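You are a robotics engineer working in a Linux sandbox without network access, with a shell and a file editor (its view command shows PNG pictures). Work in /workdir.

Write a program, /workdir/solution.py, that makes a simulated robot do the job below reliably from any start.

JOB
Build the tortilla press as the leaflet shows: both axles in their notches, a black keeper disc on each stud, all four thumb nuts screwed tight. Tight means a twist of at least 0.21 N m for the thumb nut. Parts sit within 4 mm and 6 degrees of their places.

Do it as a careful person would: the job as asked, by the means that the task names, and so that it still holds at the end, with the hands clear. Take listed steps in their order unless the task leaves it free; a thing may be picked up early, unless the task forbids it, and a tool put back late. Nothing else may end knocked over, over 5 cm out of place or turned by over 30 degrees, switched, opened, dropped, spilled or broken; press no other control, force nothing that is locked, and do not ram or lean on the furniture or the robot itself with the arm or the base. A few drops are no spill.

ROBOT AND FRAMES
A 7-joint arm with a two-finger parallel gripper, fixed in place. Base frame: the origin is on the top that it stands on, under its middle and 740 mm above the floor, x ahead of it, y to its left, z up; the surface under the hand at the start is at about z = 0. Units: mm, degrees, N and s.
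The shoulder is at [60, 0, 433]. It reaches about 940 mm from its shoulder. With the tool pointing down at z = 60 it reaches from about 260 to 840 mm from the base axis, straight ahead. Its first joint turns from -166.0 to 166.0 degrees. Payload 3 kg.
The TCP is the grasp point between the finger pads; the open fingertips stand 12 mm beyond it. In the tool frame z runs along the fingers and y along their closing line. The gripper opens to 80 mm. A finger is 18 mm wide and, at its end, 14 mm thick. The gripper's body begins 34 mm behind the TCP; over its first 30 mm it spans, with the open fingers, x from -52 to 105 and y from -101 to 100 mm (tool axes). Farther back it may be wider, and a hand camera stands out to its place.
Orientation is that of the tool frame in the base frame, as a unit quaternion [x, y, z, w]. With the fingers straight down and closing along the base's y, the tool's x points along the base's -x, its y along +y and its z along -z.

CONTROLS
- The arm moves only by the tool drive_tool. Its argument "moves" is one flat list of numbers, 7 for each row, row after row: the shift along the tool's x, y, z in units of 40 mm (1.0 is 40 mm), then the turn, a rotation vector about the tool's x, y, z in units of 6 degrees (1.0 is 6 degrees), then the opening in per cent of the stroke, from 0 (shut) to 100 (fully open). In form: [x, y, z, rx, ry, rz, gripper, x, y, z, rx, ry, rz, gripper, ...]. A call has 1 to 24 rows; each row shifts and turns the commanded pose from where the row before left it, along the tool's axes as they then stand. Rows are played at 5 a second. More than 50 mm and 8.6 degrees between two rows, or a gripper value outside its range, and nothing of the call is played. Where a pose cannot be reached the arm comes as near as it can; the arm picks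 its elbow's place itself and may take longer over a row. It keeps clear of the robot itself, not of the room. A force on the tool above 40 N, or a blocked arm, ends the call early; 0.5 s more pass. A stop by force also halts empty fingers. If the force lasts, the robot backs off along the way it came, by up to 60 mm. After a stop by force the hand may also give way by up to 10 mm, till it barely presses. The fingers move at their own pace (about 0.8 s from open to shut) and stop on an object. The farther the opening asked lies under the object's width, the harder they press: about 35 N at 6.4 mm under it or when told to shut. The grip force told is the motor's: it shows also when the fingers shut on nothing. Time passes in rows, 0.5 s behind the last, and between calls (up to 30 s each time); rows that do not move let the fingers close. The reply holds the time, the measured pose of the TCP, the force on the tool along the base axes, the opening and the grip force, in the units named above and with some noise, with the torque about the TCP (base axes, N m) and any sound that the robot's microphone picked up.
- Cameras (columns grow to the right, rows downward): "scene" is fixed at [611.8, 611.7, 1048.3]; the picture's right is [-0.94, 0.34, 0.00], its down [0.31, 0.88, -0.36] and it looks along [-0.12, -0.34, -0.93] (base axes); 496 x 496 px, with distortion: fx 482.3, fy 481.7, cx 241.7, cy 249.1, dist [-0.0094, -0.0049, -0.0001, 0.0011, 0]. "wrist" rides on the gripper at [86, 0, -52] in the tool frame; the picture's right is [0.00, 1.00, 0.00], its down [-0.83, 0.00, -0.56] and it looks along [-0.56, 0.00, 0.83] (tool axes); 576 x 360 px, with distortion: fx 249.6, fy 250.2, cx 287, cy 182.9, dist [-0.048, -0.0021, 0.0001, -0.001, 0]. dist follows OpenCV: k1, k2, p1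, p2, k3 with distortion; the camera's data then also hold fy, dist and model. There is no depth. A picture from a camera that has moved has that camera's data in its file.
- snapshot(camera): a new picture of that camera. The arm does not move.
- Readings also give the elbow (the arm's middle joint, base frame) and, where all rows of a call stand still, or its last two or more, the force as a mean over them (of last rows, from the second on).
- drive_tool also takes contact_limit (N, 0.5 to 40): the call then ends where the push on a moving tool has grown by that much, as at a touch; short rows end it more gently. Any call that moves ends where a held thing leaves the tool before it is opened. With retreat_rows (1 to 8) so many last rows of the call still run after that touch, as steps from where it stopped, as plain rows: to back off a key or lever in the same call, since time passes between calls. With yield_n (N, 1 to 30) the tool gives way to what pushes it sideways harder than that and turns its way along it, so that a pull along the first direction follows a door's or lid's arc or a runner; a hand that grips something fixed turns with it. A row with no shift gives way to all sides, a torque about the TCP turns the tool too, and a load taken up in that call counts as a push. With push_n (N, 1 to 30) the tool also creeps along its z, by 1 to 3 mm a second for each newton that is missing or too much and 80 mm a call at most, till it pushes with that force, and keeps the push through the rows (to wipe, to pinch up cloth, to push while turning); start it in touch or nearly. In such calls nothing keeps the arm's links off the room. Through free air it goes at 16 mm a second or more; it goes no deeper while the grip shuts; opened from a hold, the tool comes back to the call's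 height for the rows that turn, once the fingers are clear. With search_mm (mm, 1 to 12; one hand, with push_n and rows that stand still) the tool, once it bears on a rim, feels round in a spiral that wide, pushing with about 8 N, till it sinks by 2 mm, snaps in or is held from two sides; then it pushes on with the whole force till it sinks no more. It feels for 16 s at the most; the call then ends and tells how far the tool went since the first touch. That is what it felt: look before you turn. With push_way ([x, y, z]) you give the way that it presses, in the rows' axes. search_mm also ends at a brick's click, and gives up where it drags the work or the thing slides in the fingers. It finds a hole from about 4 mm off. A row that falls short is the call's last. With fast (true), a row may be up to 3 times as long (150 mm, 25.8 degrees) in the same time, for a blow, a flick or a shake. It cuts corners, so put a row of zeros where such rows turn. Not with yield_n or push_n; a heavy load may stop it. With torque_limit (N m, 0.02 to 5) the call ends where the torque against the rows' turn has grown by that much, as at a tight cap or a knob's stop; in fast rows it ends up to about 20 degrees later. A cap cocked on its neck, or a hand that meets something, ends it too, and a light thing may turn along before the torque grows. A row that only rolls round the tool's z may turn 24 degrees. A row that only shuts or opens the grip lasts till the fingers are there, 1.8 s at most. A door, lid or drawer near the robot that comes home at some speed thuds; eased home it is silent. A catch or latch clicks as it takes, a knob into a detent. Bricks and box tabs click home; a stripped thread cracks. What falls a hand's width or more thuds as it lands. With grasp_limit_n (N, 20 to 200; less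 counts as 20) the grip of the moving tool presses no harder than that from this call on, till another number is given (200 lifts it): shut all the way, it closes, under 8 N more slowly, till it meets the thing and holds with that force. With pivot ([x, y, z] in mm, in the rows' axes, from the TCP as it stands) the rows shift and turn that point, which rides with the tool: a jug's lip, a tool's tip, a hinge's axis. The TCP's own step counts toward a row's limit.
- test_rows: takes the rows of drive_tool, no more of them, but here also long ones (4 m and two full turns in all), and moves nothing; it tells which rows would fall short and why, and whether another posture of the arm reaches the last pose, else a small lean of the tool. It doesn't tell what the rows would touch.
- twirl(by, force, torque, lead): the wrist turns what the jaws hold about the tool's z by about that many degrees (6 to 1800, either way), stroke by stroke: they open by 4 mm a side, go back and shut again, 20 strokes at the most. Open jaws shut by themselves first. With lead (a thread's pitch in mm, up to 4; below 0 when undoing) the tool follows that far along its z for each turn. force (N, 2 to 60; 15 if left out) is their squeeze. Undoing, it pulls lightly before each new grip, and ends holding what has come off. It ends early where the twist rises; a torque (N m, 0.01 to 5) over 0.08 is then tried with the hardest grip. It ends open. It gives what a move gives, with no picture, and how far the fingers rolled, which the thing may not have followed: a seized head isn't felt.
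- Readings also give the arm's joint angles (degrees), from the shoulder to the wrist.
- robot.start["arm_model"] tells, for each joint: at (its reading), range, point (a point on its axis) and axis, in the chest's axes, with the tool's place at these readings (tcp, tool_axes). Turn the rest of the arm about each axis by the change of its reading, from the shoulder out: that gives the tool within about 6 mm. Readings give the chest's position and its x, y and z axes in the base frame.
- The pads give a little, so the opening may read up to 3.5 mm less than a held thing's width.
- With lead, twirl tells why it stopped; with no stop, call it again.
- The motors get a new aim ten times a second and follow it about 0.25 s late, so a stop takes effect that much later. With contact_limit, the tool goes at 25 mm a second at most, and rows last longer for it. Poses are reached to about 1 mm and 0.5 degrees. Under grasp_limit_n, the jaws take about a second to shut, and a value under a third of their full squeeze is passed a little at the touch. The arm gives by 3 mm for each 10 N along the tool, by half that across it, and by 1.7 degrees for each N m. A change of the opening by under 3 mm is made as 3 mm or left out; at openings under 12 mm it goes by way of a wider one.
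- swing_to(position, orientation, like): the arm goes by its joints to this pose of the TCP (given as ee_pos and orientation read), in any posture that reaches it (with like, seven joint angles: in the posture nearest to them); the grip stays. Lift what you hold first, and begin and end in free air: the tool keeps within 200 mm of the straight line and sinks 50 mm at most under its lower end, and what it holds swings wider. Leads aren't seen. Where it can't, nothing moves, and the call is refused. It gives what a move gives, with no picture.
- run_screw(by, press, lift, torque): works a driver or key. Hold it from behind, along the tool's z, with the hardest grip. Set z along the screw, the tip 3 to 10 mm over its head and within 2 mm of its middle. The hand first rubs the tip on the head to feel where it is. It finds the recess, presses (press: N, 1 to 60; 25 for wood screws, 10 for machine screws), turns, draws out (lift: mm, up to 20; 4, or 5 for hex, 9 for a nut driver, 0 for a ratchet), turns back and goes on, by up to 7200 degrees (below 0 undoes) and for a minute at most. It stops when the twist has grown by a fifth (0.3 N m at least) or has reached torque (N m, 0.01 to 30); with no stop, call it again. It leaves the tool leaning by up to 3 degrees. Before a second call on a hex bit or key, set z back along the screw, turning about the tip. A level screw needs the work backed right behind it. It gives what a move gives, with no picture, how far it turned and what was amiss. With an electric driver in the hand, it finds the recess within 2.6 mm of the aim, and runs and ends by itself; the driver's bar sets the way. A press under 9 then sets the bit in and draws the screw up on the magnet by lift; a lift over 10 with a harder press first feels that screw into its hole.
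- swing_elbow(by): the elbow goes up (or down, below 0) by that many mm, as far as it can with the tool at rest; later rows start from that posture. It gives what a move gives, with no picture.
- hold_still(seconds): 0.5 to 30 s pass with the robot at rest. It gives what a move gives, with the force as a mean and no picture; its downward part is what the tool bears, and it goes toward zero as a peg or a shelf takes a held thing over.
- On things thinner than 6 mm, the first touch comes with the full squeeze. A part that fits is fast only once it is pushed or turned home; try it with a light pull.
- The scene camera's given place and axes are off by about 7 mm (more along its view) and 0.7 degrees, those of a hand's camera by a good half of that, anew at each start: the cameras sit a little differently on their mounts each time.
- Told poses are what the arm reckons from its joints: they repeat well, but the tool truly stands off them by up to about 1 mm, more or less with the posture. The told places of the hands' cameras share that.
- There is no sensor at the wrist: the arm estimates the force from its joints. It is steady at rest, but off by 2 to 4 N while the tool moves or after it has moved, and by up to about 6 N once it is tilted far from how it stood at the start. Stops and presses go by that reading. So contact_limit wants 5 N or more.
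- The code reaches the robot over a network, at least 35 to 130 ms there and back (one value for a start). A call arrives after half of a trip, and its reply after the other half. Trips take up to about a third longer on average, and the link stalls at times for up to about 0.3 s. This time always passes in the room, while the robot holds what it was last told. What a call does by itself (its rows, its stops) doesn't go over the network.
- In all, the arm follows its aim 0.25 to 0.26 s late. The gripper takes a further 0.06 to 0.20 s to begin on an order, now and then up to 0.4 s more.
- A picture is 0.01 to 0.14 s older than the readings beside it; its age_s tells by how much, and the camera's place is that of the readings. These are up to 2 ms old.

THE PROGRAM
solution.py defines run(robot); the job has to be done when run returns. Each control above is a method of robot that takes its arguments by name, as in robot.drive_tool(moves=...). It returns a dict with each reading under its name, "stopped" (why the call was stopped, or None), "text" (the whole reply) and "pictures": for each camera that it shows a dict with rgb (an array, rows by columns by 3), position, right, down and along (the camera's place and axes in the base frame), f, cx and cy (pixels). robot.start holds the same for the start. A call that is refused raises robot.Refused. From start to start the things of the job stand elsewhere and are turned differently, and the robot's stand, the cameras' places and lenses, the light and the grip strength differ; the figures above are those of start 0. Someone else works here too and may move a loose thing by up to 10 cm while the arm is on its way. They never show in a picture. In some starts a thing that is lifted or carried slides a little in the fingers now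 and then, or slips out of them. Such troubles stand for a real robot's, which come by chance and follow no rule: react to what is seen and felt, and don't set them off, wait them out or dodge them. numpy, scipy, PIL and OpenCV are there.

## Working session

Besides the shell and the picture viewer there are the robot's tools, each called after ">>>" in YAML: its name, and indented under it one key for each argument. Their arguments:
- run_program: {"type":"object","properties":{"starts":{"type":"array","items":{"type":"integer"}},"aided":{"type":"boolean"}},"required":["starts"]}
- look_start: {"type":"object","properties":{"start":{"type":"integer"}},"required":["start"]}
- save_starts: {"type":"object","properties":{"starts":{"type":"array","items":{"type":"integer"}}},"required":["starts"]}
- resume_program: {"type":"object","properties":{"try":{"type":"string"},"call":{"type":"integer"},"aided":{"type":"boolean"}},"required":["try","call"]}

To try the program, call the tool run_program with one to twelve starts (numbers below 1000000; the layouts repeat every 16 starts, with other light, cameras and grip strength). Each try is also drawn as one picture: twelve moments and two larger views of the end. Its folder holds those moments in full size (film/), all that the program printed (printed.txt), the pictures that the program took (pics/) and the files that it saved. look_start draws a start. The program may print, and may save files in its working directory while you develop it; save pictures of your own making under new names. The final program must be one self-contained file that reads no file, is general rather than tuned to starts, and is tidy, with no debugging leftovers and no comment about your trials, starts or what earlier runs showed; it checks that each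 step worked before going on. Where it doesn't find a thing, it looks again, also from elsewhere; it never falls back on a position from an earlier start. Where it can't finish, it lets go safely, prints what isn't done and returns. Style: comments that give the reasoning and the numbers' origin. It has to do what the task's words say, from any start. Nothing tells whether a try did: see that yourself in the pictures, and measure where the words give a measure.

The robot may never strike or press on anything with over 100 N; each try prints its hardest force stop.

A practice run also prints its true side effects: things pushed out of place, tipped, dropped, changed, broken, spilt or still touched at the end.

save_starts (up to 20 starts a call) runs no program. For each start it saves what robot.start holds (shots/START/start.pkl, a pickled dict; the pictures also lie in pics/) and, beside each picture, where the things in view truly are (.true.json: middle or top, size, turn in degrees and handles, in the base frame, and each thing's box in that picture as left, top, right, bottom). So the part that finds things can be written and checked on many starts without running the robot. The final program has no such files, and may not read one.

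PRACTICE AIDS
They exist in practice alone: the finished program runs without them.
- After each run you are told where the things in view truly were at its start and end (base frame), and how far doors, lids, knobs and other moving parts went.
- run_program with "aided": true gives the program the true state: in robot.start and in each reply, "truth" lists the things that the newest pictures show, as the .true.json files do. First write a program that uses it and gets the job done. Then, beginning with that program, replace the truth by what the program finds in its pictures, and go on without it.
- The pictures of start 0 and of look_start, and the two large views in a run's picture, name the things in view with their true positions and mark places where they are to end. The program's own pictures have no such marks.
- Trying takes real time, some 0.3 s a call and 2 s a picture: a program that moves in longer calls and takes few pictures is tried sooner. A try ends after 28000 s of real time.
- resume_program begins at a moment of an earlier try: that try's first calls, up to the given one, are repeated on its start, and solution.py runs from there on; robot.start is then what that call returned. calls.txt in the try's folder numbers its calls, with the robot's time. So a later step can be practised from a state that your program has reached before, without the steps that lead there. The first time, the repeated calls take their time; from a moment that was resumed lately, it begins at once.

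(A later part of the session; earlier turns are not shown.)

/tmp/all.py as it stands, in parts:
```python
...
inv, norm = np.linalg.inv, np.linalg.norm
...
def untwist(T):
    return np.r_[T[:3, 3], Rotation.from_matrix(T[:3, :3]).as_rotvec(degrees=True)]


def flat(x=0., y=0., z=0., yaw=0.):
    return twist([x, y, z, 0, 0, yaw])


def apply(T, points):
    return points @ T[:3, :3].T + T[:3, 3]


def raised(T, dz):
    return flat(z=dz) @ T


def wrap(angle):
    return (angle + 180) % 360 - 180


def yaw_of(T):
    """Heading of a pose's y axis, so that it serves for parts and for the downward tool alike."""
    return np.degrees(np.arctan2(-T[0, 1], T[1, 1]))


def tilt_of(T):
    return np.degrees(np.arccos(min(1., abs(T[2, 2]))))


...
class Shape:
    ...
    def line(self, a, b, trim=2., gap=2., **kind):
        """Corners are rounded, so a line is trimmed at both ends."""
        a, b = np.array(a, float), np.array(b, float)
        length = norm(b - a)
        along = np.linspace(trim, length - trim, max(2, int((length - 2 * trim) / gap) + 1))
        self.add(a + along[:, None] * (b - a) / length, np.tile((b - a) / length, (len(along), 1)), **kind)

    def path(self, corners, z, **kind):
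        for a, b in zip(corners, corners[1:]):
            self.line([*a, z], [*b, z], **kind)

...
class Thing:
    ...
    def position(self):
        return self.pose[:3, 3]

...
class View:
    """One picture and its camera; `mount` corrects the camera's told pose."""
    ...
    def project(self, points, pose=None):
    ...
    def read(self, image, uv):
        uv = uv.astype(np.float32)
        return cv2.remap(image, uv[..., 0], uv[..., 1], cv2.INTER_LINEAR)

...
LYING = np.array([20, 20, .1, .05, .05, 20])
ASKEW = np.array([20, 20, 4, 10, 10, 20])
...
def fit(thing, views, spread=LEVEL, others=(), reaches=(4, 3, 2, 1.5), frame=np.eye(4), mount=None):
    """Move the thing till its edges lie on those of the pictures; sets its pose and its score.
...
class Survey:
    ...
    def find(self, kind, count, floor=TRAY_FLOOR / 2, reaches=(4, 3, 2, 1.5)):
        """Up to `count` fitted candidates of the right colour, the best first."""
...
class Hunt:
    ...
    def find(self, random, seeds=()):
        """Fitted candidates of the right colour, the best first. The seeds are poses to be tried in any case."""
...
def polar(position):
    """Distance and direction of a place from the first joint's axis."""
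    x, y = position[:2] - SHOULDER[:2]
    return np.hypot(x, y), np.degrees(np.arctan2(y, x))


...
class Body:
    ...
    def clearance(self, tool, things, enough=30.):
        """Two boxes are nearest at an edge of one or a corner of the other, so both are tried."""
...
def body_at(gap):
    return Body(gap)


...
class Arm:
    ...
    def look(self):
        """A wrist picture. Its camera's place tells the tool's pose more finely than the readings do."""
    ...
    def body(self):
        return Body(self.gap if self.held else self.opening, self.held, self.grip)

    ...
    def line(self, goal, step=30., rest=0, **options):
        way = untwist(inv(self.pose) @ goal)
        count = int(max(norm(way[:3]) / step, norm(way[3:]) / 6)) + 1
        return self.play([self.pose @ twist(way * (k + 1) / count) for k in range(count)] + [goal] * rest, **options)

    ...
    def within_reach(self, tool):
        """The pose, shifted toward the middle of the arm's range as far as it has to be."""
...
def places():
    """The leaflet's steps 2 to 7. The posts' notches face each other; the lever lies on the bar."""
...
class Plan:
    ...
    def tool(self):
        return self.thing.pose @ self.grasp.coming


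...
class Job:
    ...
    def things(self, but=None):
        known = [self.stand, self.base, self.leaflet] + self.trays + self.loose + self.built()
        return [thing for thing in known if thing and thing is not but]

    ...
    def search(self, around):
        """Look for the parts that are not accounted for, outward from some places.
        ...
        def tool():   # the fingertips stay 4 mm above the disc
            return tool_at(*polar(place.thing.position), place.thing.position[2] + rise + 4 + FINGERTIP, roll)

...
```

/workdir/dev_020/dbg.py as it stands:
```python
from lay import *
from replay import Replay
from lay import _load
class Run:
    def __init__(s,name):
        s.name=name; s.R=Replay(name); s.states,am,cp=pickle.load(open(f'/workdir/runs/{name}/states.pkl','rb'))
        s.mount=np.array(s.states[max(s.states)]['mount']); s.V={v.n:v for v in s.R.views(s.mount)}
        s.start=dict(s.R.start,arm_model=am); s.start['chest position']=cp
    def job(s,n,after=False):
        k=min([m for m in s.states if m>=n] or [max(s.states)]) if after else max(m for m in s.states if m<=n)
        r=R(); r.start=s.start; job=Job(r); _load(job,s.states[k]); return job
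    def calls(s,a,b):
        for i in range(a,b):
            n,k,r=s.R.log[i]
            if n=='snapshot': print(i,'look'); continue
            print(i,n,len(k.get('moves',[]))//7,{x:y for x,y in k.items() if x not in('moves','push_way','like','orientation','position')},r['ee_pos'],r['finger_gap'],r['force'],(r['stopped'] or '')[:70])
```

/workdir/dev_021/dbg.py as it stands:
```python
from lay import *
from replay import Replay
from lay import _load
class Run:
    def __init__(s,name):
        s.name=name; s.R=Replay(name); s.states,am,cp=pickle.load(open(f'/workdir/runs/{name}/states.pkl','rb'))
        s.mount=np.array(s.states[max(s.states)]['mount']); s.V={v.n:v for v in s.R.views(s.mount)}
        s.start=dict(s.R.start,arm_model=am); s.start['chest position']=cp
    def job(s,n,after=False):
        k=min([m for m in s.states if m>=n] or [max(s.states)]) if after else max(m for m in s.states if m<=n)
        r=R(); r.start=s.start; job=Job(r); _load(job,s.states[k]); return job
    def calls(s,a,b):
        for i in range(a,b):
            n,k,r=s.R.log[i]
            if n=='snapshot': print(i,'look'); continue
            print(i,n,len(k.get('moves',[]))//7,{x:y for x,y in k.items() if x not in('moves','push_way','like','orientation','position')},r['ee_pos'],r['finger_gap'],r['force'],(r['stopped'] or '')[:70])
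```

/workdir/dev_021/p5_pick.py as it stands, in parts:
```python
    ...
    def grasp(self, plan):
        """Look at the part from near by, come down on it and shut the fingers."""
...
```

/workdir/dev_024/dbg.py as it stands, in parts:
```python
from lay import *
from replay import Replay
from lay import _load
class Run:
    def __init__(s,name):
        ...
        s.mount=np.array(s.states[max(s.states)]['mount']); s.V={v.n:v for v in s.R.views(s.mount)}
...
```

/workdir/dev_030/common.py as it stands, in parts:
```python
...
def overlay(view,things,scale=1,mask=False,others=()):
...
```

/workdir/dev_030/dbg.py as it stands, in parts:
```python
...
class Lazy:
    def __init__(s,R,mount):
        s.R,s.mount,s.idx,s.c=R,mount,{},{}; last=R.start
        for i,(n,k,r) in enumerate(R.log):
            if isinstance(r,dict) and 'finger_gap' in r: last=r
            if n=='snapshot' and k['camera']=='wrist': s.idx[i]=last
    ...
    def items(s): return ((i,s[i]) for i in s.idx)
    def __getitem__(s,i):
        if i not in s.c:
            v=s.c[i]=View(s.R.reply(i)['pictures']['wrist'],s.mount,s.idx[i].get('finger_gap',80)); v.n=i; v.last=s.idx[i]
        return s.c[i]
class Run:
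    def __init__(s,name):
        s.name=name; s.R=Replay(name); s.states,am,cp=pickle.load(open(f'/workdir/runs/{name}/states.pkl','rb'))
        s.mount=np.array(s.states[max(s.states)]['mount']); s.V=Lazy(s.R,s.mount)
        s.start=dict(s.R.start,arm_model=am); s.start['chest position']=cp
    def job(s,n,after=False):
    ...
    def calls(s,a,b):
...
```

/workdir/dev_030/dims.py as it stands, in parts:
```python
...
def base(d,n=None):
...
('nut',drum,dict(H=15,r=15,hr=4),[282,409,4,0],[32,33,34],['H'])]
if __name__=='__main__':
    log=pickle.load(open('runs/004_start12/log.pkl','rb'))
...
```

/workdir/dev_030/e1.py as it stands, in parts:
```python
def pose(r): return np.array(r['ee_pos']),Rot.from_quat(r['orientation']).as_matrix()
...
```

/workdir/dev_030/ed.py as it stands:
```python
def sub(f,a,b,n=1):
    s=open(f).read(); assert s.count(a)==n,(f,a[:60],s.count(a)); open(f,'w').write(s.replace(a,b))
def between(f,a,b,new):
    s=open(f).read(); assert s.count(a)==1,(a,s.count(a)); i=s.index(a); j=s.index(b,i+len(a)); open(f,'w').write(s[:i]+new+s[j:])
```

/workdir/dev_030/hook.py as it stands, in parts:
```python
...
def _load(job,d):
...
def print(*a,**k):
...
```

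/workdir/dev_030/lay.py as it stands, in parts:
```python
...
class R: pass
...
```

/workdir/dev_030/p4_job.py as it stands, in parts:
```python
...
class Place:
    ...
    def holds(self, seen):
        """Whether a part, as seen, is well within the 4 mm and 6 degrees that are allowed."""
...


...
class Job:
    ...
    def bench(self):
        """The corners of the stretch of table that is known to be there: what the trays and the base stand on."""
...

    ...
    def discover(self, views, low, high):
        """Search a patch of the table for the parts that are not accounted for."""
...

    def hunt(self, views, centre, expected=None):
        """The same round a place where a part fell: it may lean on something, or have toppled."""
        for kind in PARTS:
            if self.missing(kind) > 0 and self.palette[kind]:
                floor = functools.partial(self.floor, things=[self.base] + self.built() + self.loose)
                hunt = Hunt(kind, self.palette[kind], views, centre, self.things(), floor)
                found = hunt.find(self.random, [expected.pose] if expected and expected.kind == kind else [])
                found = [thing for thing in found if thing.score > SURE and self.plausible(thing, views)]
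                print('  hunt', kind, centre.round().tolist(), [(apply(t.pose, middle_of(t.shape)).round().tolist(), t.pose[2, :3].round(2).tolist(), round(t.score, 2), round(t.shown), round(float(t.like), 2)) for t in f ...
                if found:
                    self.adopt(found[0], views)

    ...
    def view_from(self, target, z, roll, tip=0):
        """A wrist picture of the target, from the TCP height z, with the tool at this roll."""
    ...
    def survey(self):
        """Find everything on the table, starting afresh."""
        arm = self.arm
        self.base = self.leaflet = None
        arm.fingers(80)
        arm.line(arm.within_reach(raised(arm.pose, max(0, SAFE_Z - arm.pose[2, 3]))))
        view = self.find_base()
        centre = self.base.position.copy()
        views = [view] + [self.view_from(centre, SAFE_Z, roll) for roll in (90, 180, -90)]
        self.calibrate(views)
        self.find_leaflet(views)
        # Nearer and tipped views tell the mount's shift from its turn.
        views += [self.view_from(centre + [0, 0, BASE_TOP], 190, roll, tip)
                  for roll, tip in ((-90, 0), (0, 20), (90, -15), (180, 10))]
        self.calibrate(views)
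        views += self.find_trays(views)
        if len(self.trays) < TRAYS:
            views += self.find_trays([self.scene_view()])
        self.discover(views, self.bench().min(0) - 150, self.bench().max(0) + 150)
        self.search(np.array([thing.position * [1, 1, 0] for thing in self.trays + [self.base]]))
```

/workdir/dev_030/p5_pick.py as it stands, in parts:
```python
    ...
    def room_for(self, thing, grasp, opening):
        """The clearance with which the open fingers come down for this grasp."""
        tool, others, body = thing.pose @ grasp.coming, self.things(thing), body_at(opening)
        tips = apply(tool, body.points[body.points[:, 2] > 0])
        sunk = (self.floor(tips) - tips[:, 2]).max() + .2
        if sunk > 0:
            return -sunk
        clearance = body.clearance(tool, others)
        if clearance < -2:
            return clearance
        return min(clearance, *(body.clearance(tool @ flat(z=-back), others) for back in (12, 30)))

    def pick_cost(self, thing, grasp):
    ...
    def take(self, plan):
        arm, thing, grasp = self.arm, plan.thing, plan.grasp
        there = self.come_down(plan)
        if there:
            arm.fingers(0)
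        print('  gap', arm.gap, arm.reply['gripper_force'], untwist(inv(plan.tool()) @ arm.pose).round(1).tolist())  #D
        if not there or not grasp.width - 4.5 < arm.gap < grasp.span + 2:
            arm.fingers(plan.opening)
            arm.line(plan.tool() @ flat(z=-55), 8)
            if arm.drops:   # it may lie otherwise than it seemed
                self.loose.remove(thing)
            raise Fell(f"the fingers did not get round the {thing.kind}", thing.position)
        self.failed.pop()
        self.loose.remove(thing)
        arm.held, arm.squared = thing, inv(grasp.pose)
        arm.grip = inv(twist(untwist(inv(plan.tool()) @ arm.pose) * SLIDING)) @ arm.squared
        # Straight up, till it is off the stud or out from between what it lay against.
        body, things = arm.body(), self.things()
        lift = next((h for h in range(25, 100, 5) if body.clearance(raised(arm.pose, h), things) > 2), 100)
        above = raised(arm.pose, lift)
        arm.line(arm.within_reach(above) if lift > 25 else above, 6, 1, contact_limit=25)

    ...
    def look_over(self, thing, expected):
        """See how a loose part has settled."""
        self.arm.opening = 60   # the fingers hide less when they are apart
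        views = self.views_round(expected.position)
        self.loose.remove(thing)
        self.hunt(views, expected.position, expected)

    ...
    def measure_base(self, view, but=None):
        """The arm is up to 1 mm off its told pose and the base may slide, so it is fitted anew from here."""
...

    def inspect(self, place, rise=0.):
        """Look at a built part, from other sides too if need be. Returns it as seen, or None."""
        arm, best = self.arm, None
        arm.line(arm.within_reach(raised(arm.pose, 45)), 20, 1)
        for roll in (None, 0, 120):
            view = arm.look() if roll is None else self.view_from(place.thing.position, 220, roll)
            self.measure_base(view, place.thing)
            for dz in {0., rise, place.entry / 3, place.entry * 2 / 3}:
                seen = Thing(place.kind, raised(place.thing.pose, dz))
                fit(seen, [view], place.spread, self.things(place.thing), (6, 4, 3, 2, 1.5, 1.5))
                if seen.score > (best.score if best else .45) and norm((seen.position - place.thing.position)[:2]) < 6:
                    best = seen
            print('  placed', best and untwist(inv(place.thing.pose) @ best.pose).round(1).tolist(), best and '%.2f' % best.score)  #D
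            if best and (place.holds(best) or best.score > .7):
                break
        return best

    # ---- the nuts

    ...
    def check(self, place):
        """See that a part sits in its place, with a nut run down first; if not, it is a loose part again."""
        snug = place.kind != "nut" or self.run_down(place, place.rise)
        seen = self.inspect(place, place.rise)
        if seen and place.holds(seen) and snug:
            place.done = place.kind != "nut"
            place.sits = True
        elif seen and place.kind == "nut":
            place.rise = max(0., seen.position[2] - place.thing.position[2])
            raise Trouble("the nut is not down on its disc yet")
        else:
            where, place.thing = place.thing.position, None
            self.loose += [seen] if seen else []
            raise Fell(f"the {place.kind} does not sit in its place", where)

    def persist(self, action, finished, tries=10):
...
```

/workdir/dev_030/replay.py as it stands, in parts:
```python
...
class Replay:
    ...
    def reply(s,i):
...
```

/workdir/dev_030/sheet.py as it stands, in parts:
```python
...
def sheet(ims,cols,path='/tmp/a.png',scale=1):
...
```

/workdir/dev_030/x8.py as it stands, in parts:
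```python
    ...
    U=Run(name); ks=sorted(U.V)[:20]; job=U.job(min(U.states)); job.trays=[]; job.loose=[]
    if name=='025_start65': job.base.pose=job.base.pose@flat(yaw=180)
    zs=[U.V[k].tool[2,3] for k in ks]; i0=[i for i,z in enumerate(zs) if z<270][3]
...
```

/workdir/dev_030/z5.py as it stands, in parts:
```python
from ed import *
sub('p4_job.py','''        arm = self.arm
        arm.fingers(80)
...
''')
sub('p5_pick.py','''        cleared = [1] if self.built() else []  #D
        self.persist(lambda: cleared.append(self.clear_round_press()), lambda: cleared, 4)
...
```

View /tmp/a.png

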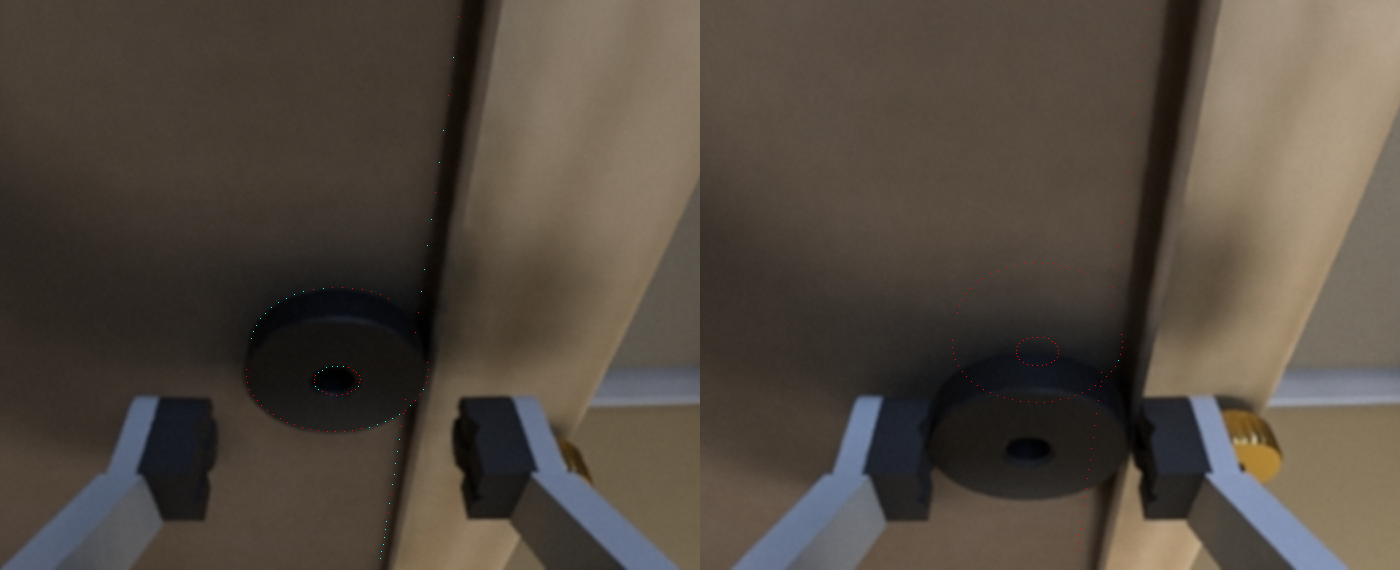

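```bash
cd /workdir/dev; export OMP_NUM_THREADS=1 OPENBLAS_NUM_THREADS=1; cat > y7.py <<'E'
import glob,re,collections,numpy as np
G=collections.defaultdict(list)
for f in sorted(glob.glob('/workdir/runs/0[23][0-9]_*/debug.txt')):
    plan=None; L=open(f).read().split('\n')
    for i,l in enumerate(L):
        m=re.search(r'plan (\w+) cost \S+ open (\d+) (\[.*?\]) (\[.*?\]) tilt',l)
        if m: plan=(m[1],int(m[2]),max(map(abs,eval(m[4]))))
        m=re.match(r'  gap (\S+) (\S+)',l)
        if m and plan and float(m[2])>5: G[plan[0],plan[2]>0].append((float(m[1]),f.split('/')[3][:3]+'_'+f.split('/')[3][9:]))
for k,v in sorted(G.items()):
    c=collections.Counter(round(g*2)/2 for g,_ in v); print(k,sorted(c.items()))
print([x for x in G['disc',False] if x[0]>39],[x for x in G['nut',False] if x[0]>29.6])
E
python y7.py; cat > y8.py <<'E'
from dbg import *
import gc
def true_trays(s):
    out={}
    for f in glob.glob(f'/workdir/shots/{s%16}/pics/*.true.json'):
        for t in json.load(open(f))['things']:
            if 'tray' in t['name']: out[t['name']]=Thing('tray',flat(*t['centre'][:2],0,t['yaw']))
    return list(out.values())
if __name__=='__main__':
  cases=[]
  for d in sorted(glob.glob('/workdir/runs/0[23][0-9]_*')):
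    name=os.path.basename(d)
    if name[:3] not in ('021','023','024','025','030') or not os.path.exists(d+'/states.pkl'): continue
    s=int(name[9:]); U=Run(name); k0=min(k for k in U.states if U.states[k]['trays'] or k==max(U.states)); job=U.job(k0)
    if name=='025_start65': continue
    ks=[k for k in sorted(U.V) if k<k0]; errs=[]
    for t in true_trays(s):
        if job.trays:
            o=min(job.trays,key=lambda o:norm(o.position-t.position)); errs.append(np.r_[(o.position-t.position)[:2],wrap(2*(yaw_of(o.pose)-yaw_of(t.pose)))/2].round(1).tolist())
    if name[:3] in('030','023'): print(name,errs,len(ks))
    views=[(cv2.imencode('.png',U.V[k].rgb)[1],{a:b for a,b in U.R.reply(k)['pictures']['wrist'].items() if a!='rgb'},U.V.idx[k].get('finger_gap',80)) for k in ks[:14]]
    pickle.dump((s,views,U.mount,U.states[k0]),open(f'/tmp/tray_{name}.pkl','wb')); del U; gc.collect()
E
python y8.py
```

```text
('disc', False) [(38.0, 21), (38.5, 30), (39.0, 73), (39.5, 8), (41.0, 2)]
('lever', False) [(24.5, 11), (25.0, 26)]
('nut', False) [(28.5, 25), (29.0, 46), (29.5, 15)]
('plate', False) [(25.5, 1), (26.0, 45)]
('plate', True) [(26.5, 1), (27.0, 10), (27.5, 2), (28.0, 3), (28.5, 6), (29.0, 4), (29.5, 4)]
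('post', False) [(31.5, 9), (32.0, 109), (45.5, 1), (46.0, 20)]
('post', True) [(32.0, 6), (35.0, 1), (46.0, 1), (46.5, 2), (47.0, 1)]
('yoke', False) [(35.5, 2), (36.0, 2), (52.5, 4), (53.0, 45)]
('yoke', True) [(36.0, 4), (36.5, 2), (37.0, 1), (39.0, 1)]
[(39.4, '023_36'), (39.2, '023_37'), (39.2, '023_37'), (39.3, '023_38'), (39.3, '023_46'), (39.2, '023_46'), (39.3, '024_55'), (39.3, '024_55'), (39.3, '024_55'), (39.1, '024_56'), (39.1, '024_56'), (39.1, '024_56'), (39.1, '024_56'), (39.1, '024_56'), (39.1, '024_56'), (39.1, '024_56'), (39.1, '024_56'), (39.1, '024_56'), (39.1, '024_56'), (39.1, '024_56'), (39.1, '024_56'), (39.1, '024_56'), (39.1, '024_56'), (39.1, '024_56'), (39.4, '025_68'), (39.1, '025_68'), (39.2, '025_69'), (39.2, '025_69'), (39.2, '025_69'), (39.2, '025_69'), (40.8, '025_74'), (39.1, '025_78'), (39.2, '030_82'), (39.2, '030_82'), (39.2, '030_82'), (39.4, '030_83'), (39.2, '030_83'), (39.2, '030_83'), (39.1, '030_84'), (39.1, '030_89'), (39.1, '030_89'), (39.1, '030_90'), (41.2, '030_90'), (39.1, '030_91')] []
023_start33 [[1.1, 0.9, 0.2]] 14
023_start36 [[1.0, 0.2, 0.1]] 11
023_start37 [] 11
023_start38 [[0.1, 0.7, 0.2]] 13
023_start46 [[-1.4, -0.8, 0.3]] 11
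030_start80 [[1.7, 0.6, 0.2]] 11
030_start81 [[2.3, 0.3, 0.0]] 11
030_start82 [[0.8, 1.4, 0.2]] 14
030_start83 [[-0.4, -0.1, 0.3]] 11
030_start84 [[1.5, -0.9, -0.1]] 11
030_start85 [] 11
030_start86 [[0.1, 0.4, 0.0]] 11
030_start87 [[-0.4, -1.3, -0.4]] 13
030_start88 [[0.6, -1.0, 0.4]] 11
030_start89 [[0.2, -1.1, 0.2]] 11
030_start90 [[-0.2, -4.6, 0.3]] 17
030_start91 [] 13
```

```bash
cd /workdir/dev; export OMP_NUM_THREADS=1 OPENBLAS_NUM_THREADS=1; ls ../runs/030_start90 | head -20; cat > y9.py <<'E'
from dbg import *
U=Run('030_start90'); job=U.job(202); T=flat(220,376,0,0)
out=[]
for k in (204,206):
    v=U.V[k]; im=cv2.resize(v.rgb,None,fx=6,fy=6,interpolation=cv2.INTER_CUBIC); im=np.clip(im*1.5,0,255).astype(np.uint8)
    for (y,z),c in {(160,9):(255,0,0),(160,0):(255,0,255),(158,9):(0,255,0),(158,4):(0,255,255),(156,4):(255,255,0)}.items():
        p=v.project(apply(T,np.c_[np.arange(-100,140,4.),np.full(60,y),np.full(60,z)]))
        for u in p: cv2.circle(im,tuple(np.round((u+.5)*6-.5).astype(int)),1,c,-1)
    out.append(im[400:900,1850:2350])
U=Run('030_start80'); T=flat(220,276,0,0)
k=[k for k in sorted(U.V) if abs(U.V[k].tool[2,3]-300)<8 and norm(U.V[k].tool[:2,3]-[220,276])<250][0]; v=U.V[k]
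im=overlay(v,[Thing('tray',T)],3); c=v.project(np.array([[220,276,0.]]))[0].astype(int)*3; out.append(im[max(0,c[1]-330):c[1]+330,max(0,c[0]-380):c[0]+380])
sheet(out,3)
E
python y9.py
```

```text
calls.txt
debug.txt
film
film.png
log.pkl
pics
printed.txt
solution.py
states.pkl
```

View /tmp/a.png

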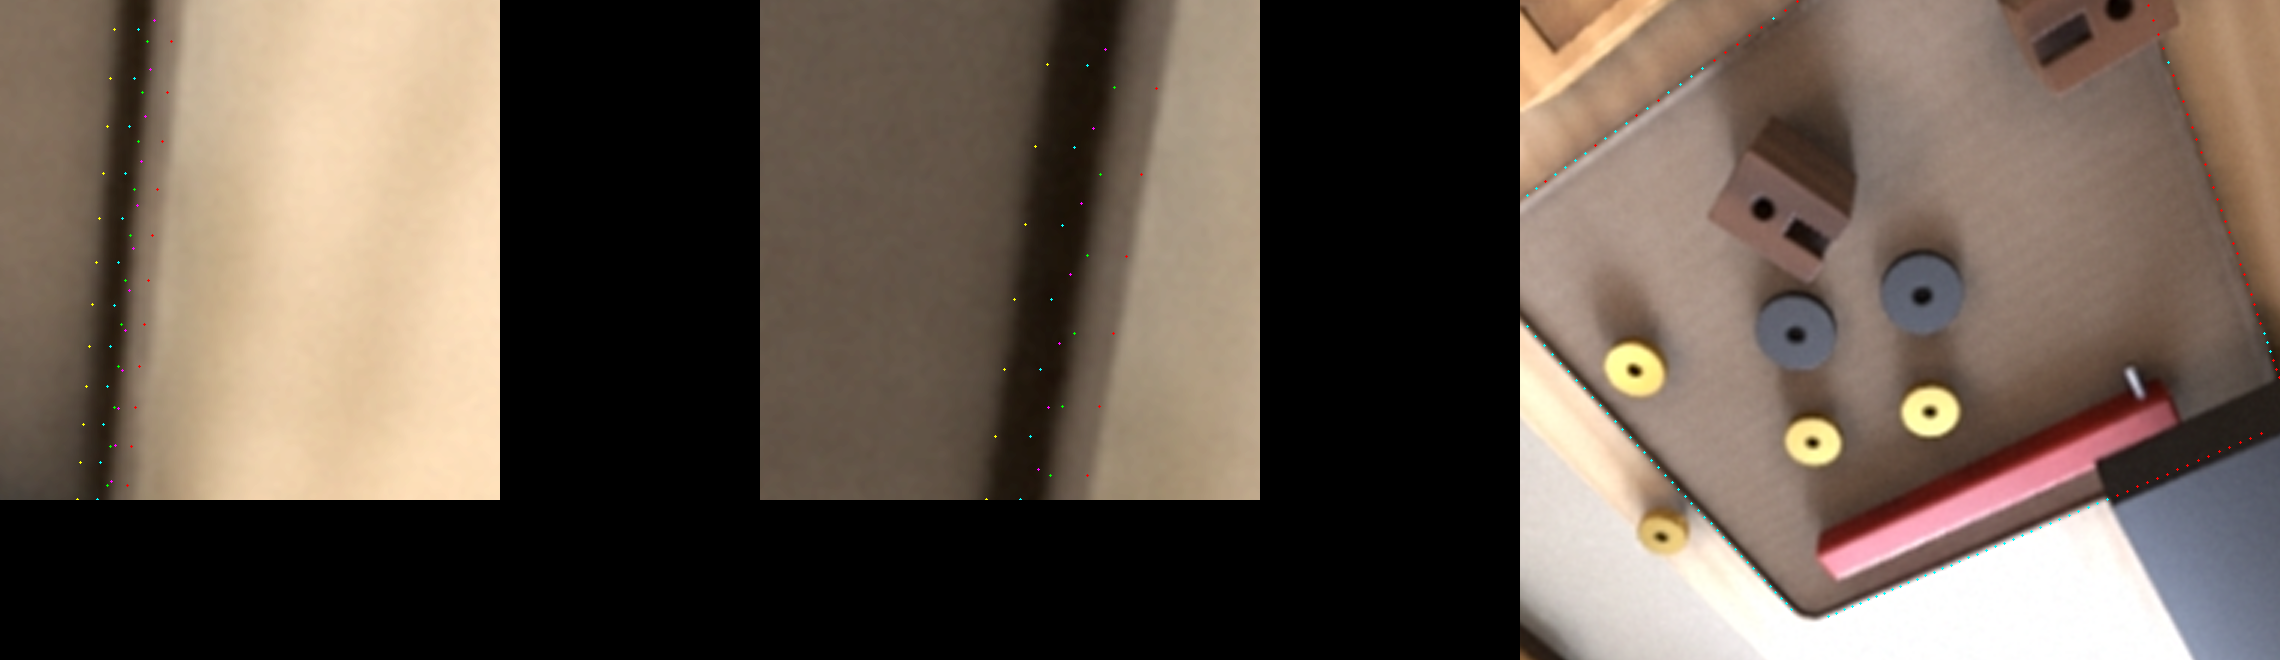

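```bash
cd /workdir/dev; export OMP_NUM_THREADS=1 OPENBLAS_NUM_THREADS=1; cat > y10.py <<'E'
from y8 import *
LARGE={0:[823,260,-179],1:[839,376,-180],2:[857,269,177],3:[834,324,-179],4:[790,326,180],5:[835,268,-179],6:[794,322,-178],7:[387,-741,84],8:[802,320,180],9:[832,268,177],10:[856,367,179],11:[802,380,-174]}
SMALL={1:[220,376,180],5:[220,276,180],11:[170,376,180]}
def cases():
    for f in sorted(glob.glob('/tmp/tray_*.pkl')):
        s,views,mount,st=pickle.load(open(f,'rb')); vs=[View(dict(p,rgb=cv2.imdecode(b,1)),mount,g) for b,p,g in views]
        r=R(); r.start=pickle.load(open(f'/workdir/shots/{s%16}/start.pkl','rb')); job=Job(r); _load(job,st); job.trays=[]; job.loose=[]
        for p in job.places: p.thing=None
        if job.base is None or job.leaflet is None: continue
        true=[t for t in true_trays(s)]
        for d in (LARGE,SMALL):
            if s%16 in d and all(norm(t.position[:2]-d[s%16][:2])>50 for t in true): true.append(Thing('tray',flat(*d[s%16][:2],0,d[s%16][2])))
        for t in true:
            near=[v for v in vs if abs(v.tool[2,3]-300)<12 and norm(v.tool[:2,3]-t.position[:2])<250][:2]
            if len(near)==2: yield f[10:-4],job,t,near,[v for v in vs[:8]]
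from lay import _load
def err(t,o): return norm((t.position-o.position)[:2])
if __name__=='__main__':
    rng=np.random.default_rng(0); E={}
    for name,job,t,near,far in cases():
        for rep in range(2):
            p=flat(*(t.position[:2]+rng.normal(0,3,2)),0,yaw_of(t.pose)+rng.normal(0,.5)); res={}
            def go(vs,p,re=(8,5,3,2,1.5)):
                o=Thing('tray',p); fit(o,vs,LYING,job.things(),re); return o
            res['near']=go(near,p); res['all']=go(near+far,p)
            res['multi']=max([res['near']]+[go(near,res['near'].pose@flat(x,y),(3,2,1.5)) for x,y in((4,0),(-4,0),(0,4),(0,-4))],key=lambda o:o.score)
            for k,o in res.items(): E.setdefault(k,[]).append((round(err(t,o),1),name,'S' if polar(t.position)[0]<500 else 'L',round(o.score,2)))
    for k,v in E.items():
        for w in 'SL':
            u=[x for x in v if x[2]==w]; print(k,w,len(u),np.percentile([x[0] for x in u],[50,90]),sorted(u)[::-1][:8:2],'minscore',min(x[3] for x in u))
E
python y10.py
```

```text
near S 82 [1.1 3.1] [(np.float64(6.3), '024_start58', 'S', 0.88), (np.float64(5.3), '024_start51', 'S', 0.87), (np.float64(5.0), '025_start74', 'S', 0.71), (np.float64(4.6), '030_start90', 'S', 0.77)] minscore 0.69
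near L 58 [2.1 4.1] [(np.float64(6.5), '030_start87', 'L', 0.7), (np.float64(4.9), '030_start82', 'L', 0.92), (np.float64(4.5), '024_start59', 'L', 0.87), (np.float64(4.1), '025_start66', 'L', 0.91)] minscore 0.63
all S 82 [1.1 1.9] [(np.float64(2.8), '021_start45', 'S', 0.78), (np.float64(2.3), '021_start42', 'S', 0.83), (np.float64(2.0), '021_start46', 'S', 0.87), (np.float64(1.9), '025_start69', 'S', 0.86)] minscore 0.59
all L 58 [1.7 3.6] [(np.float64(5.0), '030_start82', 'L', 0.91), (np.float64(4.3), '024_start59', 'L', 0.91), (np.float64(4.0), '025_start66', 'L', 0.93), (np.float64(3.4), '021_start34', 'L', 0.94)] minscore 0.73
multi S 82 [1. 2.] [(np.float64(6.3), '024_start58', 'S', 0.9), (np.float64(5.6), '024_start49', 'S', 0.85), (np.float64(5.2), '024_start51', 'S', 0.89), (np.float64(3.1), '021_start45', 'S', 0.85)] minscore 0.7
multi L 58 [1.5 4.9] [(np.float64(7.1), '030_start87', 'L', 0.8), (np.float64(6.3), '030_start84', 'L', 0.89), (np.float64(5.5), '021_start39', 'L', 0.78), (np.float64(4.9), '030_start82', 'L', 0.92)] minscore 0.76
```

```bash
cd /workdir/dev; export OMP_NUM_THREADS=1 OPENBLAS_NUM_THREADS=1; cat > z7.py <<'E'
from ed import *
sub('p4_job.py','''        self.discover(views, self.bench()''','''        for tray in self.trays:   # in few pictures, the rim's shaded inside can pass for its outside
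            fit(tray, views, LYING, self.things(tray), (8, 5, 3, 2, 1.5))
            print('  tray', tray.position.round().tolist(), round(tray.score, 2))  #D
        self.discover(views, self.bench()''')
sub('p4_job.py','''                found = hunt.find(self.random, [expected.pose] if expected and expected.kind == kind else [])
''','''                seats = [self.base.pose @ place.poses[0] for place in self.places
                         if place.kind == kind and not place.thing]
                found = hunt.find(self.random, seats[:1] + [thing.pose for thing in expected if thing.kind == kind])
''')
sub('p4_job.py','def hunt(self, views, centre, expected=None):','def hunt(self, views, centre, expected=()):')
sub('p5_pick.py','self.hunt(views, expected.position, expected)','self.hunt(views, expected.position, [expected])')
sub('p5_pick.py','''        return min(clearance, *(body.clearance(tool @ flat(z=-back), others) for back in (12, 30)))
''','''        shut = body_at(round(grasp.span)).clearance(tool, self.trays)   # a thin rim fits between finger and part
        return min(clearance, shut, *(body.clearance(tool @ flat(z=-back), others) for back in (12, 30)))
''')
sub('p5_pick.py','''        if not there or not grasp.width - 4.5 < arm.gap < grasp.span + 2:
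''','''        # The pads give by up to 3.5 mm. A round part can't wedge, so a wider gap means that more is caught.
        if not there or not grasp.width - 4.5 < arm.gap < grasp.span + (.4 if thing.shape.drum else 2):
''')
between('p5_pick.py','    def inspect(self, place, rise=0.):','    # ---- the nuts','''    def inspect(self, place):
        """Look at a built part. Returns it as seen, or None.

        One picture tells a height badly, so a part that seems out of place is looked at from more sides.
        """
        arm, views = self.arm, []
        arm.line(arm.within_reach(raised(arm.pose, 45)), 20, 1)
        for roll in (None, 0, 120):
            views.append(arm.look() if roll is None else self.view_from(place.thing.position, 220, roll))
            self.measure_base(views[-1], place.thing)
            best = None
            for pictures in [views] + [views[-1:]] * (len(views) > 1):   # the last alone, if the others show nothing
                rivals = [Thing(place.kind, raised(place.thing.pose, dz))
                          for dz in {0., place.rise, place.entry / 3, place.entry * 2 / 3}]
                for seen in () if best else rivals:
                    fit(seen, pictures, place.spread, self.things(place.thing), (6, 4, 3, 2, 1.5, 1.5))
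                    near = norm((seen.position - place.thing.position)[:2]) < 6
                    if near and seen.score > (best.score if best else .45):
                        best, seen.witnesses = seen, pictures
            print('  placed', best and untwist(inv(place.thing.pose) @ best.pose).round(1).tolist(), best and '%.2f' % best.score)  #D
            if best and place.holds(best):
                break
        return best

''')
sub('p5_pick.py','self.inspect(place, place.rise)','self.inspect(place)')
sub('p5_pick.py','''            self.loose += [seen] if seen else []
''','''            self.loose += [seen] if seen else []
            self.arm.drops += 1
''')
E
python z7.py; cat > y11.py <<'E'
from dbg import *
U=Run('030_start87'); job=U.job(129); U.calls(128,140); t=[t for t in job.loose if t.kind=='lever'][0]; print(t.position,yaw_of(t.pose),t.score)
for m in (131,134): u=[t for t in U.job(m).loose if t.kind=='lever']; print([(x.position,yaw_of(x.pose),x.score) for x in u])
ks=[k for k in sorted(U.V) if 129<k<138]; print(ks)
sheet([overlay(U.V[k],[Thing('lever',flat(367,-24,4,-179))],1.2) for k in ks[:3]],3)
E
python y11.py
```

```text
128 drive_tool 4 {} [337.8, -326.6, 157.5] 39.9 [-1.1, -0.1, -2.5] 
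129 look
130 drive_tool 14 {} [354.1, -22.7, 93.8] 34.9 [-2.1, 0.2, -2.6] 
131 look
132 drive_tool 24 {} [443.8, -21.7, 93.5] 34.9 [0.1, 0.1, -1.3] 
133 drive_tool 5 {} [455.4, -20.9, 92.4] 34.9 [-2.5, -1.5, -1.5] 
134 look
135 drive_tool 24 {} [373.5, -24.1, 93.3] 34.9 [-2.4, -1.6, 0.7] 
136 drive_tool 5 {} [362.6, -24.2, 90.7] 34.9 [-3.6, -1.5, -0.7] 
137 look
138 drive_tool 8 {'contact_limit': 12} [346.5, -24.5, 44.2] 34.9 [-3.0, -0.9, -0.8] 
139 look
[369.9 -21.8   4. ] -179.19737121058506 0.9290780141843972
[(array([424.9, -22.3,   4. ]), np.float64(0.6022931055463759), 0.5782525277835258)]
[(array([366.2, -24.5,   4. ]), np.float64(-179.41093640209138), 0.8569464651488904)]
[131, 134, 137]
```

View /tmp/a.png

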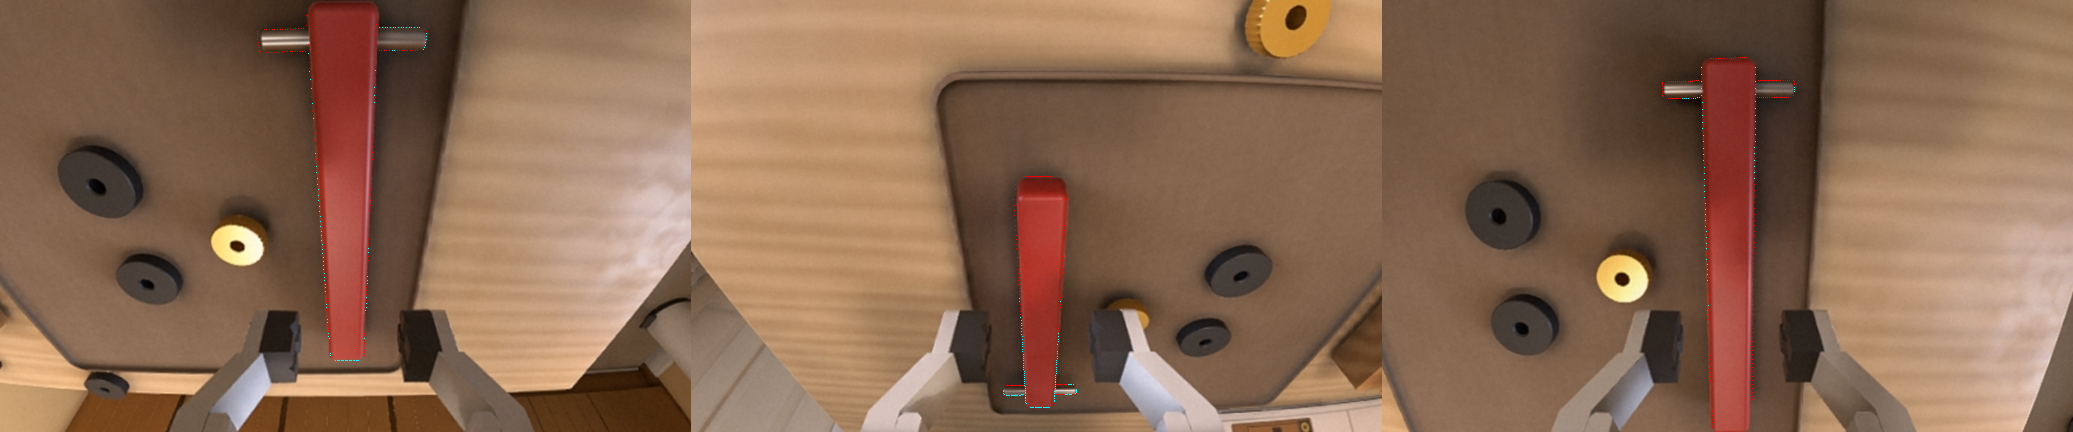

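```bash
cd /workdir/dev; export OMP_NUM_THREADS=1 OPENBLAS_NUM_THREADS=1; cat > y12.py <<'E'
from dbg import *
U=Run('030_start87'); job=U.job(129); t=[t for t in job.loose if t.kind=='lever'][0]; v=U.V[131]
for re in ((9,6,4,3,2,1.5),(14,9,6,4,3,2,1.5),(20,14,9,6,4,3,2,1.5)):
    for sp in (LYING,ASKEW):
        o=Thing('lever',t.pose); fit(o,[v],sp,job.things(t),re); print(re[0],o.position,'%.1f %.1f %.2f'%(yaw_of(o.pose),tilt_of(o.pose),o.score))
for name,m in (('030_start87',152),('030_start81',186)):
    U=Run(name); job=U.job(m); ks=[k for k in sorted(U.V) if k>m]; it=iter([ks[0],ks[2],ks[3]] if name[-1]=='7' else ks[:3]); job.arm.line=lambda *a,**k:0
    job.arm.look=job.view_from=lambda *a:U.V[next(it)]
    p=job.places[4]; s=job.inspect(p); print(name,p.holds(s))
    p.thing=None; job.hunt([U.V[k] for k in ks[:3]],job.base.position); print(p.thing is not None)
E
python y12.py | cut -c1-200
```

```text
9 [368.8 -23.9   4. ] -178.9 0.0 0.53
9 [369.8 -23.1   7.9] -179.0 5.0 0.69
14 [364.8 -24.4   4. ] -179.4 0.0 0.68
14 [365.4 -23.5   9.2] -179.1 5.1 0.68
20 [364.8 -24.4   4. ] -179.4 0.0 0.68
20 [365.4 -23.5   9.2] -179.1 5.0 0.68
  base [-0.0, -0.1, 0.4, 0.0, 0.0, 0.1] 0.65 0.65
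  placed [-1.2, 0.3, -3.3, 1.6, -0.3, 0.1] 0.83
  base [0.0, -0.3, 0.5, 0.0, -0.0, 0.2] 0.64 0.64
  placed [-0.4, -0.2, 0.9, -0.4, 0.0, 0.0] 0.84
030_start87 True
  hunt lever [376.0, -431.0, -0.0] [([376.0, -423.0, 94.0], [0.02, -0.02, 1.0], 0.83, 568, 0.46), ([376.0, -423.0, 94.0], [0.02, -0.02, 1.0], 0.83, 568, 0.46), ([375.0, -402.0, 91.0], [0.01, 0.11, 0.9
True
  base [-0.3, 0.3, 0.4, -0.0, 0.0, -0.1] 0.58 0.57
  placed [-0.1, -0.5, 3.6, -2.7, -1.3, 0.3] 0.81
  base [-0.0, 0.2, 0.1, 0.0, 0.0, 0.0] 0.58 0.58
  placed [-0.4, 0.5, 0.3, 2.1, 0.4, 0.1] 0.79
030_start81 True
  hunt lever [521.0, 382.0, -1.0] []
False
```

```bash
cd /workdir/dev && ls && wc -l p*.py && cat final.py
```

```text
build.py
common.py
dbg.py
dims.pkl
dims.py
e1.py
e2.py
e3.py
e4.py
e5.py
e6.py
e7.py
e8.py
e9.py
ed.py
f1.py
f2.py
fake.py
final.py
g1.py
g2.py
g3.py
g4.py
g5.py
g6.py
grips_020_start16.pkl
grips_020_start19.pkl
grips_020_start20.pkl
grips_020_start22.pkl
grips_020_start23.pkl
grips_020_start24.pkl
grips_020_start25.pkl
grips_020_start26.pkl
grips_020_start27.pkl
grips_020_start28.pkl
grips_020_start29.pkl
grips_020_start30.pkl
grips_021_start34.pkl
grips_021_start39.pkl
grips_021_start42.pkl
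grips_021_start43.pkl
grips_021_start44.pkl
grips_021_start45.pkl
grips_021_start47.pkl
h1.py
h2.py
h3.py
hook.py
k0.py
k1.py
k2.py
k3.py
k4.py
k5.py
lay.py
m1.py
n1.py
old_p5.txt
p1_shapes.py
p2_vision.py
p3_arm.py
p4_job.py
p5_pick.py
r1.py
replay.py
s1.py
s2.py
s20.py
s21.py
s22.py
s23.py
s3.py
s4.py
s5.py
sheet.py
t1.py
t2.py
t3.py
t4.py
u1.py
u2.py
v0.py
v1.py
w1.py
w10.py
w11.py
w12.py
w2.py
w3.py
w4.py
w5.py
w6.py
w7.py
w8.py
w9.py
x1.py
x2.py
x3.py
x4.py
x5.py
x6.py
x7.py
x8.py
y1.py
y10.py
y11.py
y12.py
y2.py
y3.py
y4.py
y5.py
y6.py
y7.py
y8.py
y9.py
z1.py
z2.py
z3.py
z4.py
z5.py
z6.py
z7.py
   371 p1_shapes.py
   430 p2_vision.py
   363 p3_arm.py
   439 p4_job.py
   629 p5_pick.py
  2232 total
import glob,re,sys
src=''.join(open(f).read() for f in sorted(glob.glob('/workdir/dev/p[0-9]_*.py')))
src=''.join(l for l in src.splitlines(True) if not l.rstrip().endswith('#D'))
src=src.rstrip('\n')+'''


def run(robot):
    job = Job(robot)
    for step in (job.build, job.withdraw):
        try:
            step()
        except (Trouble, robot.Refused) as trouble:
            print("Stopped:", trouble)
    undone = [place.name for place in job.places if not place.done]
    print(f"Not done: {', '.join(undone)}." if undone else "The press is built and its nuts are tight.")
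'''
open(sys.argv[1] if len(sys.argv)>1 else '/workdir/solution.py','w').write(src)
compile(src,'s','exec')
```

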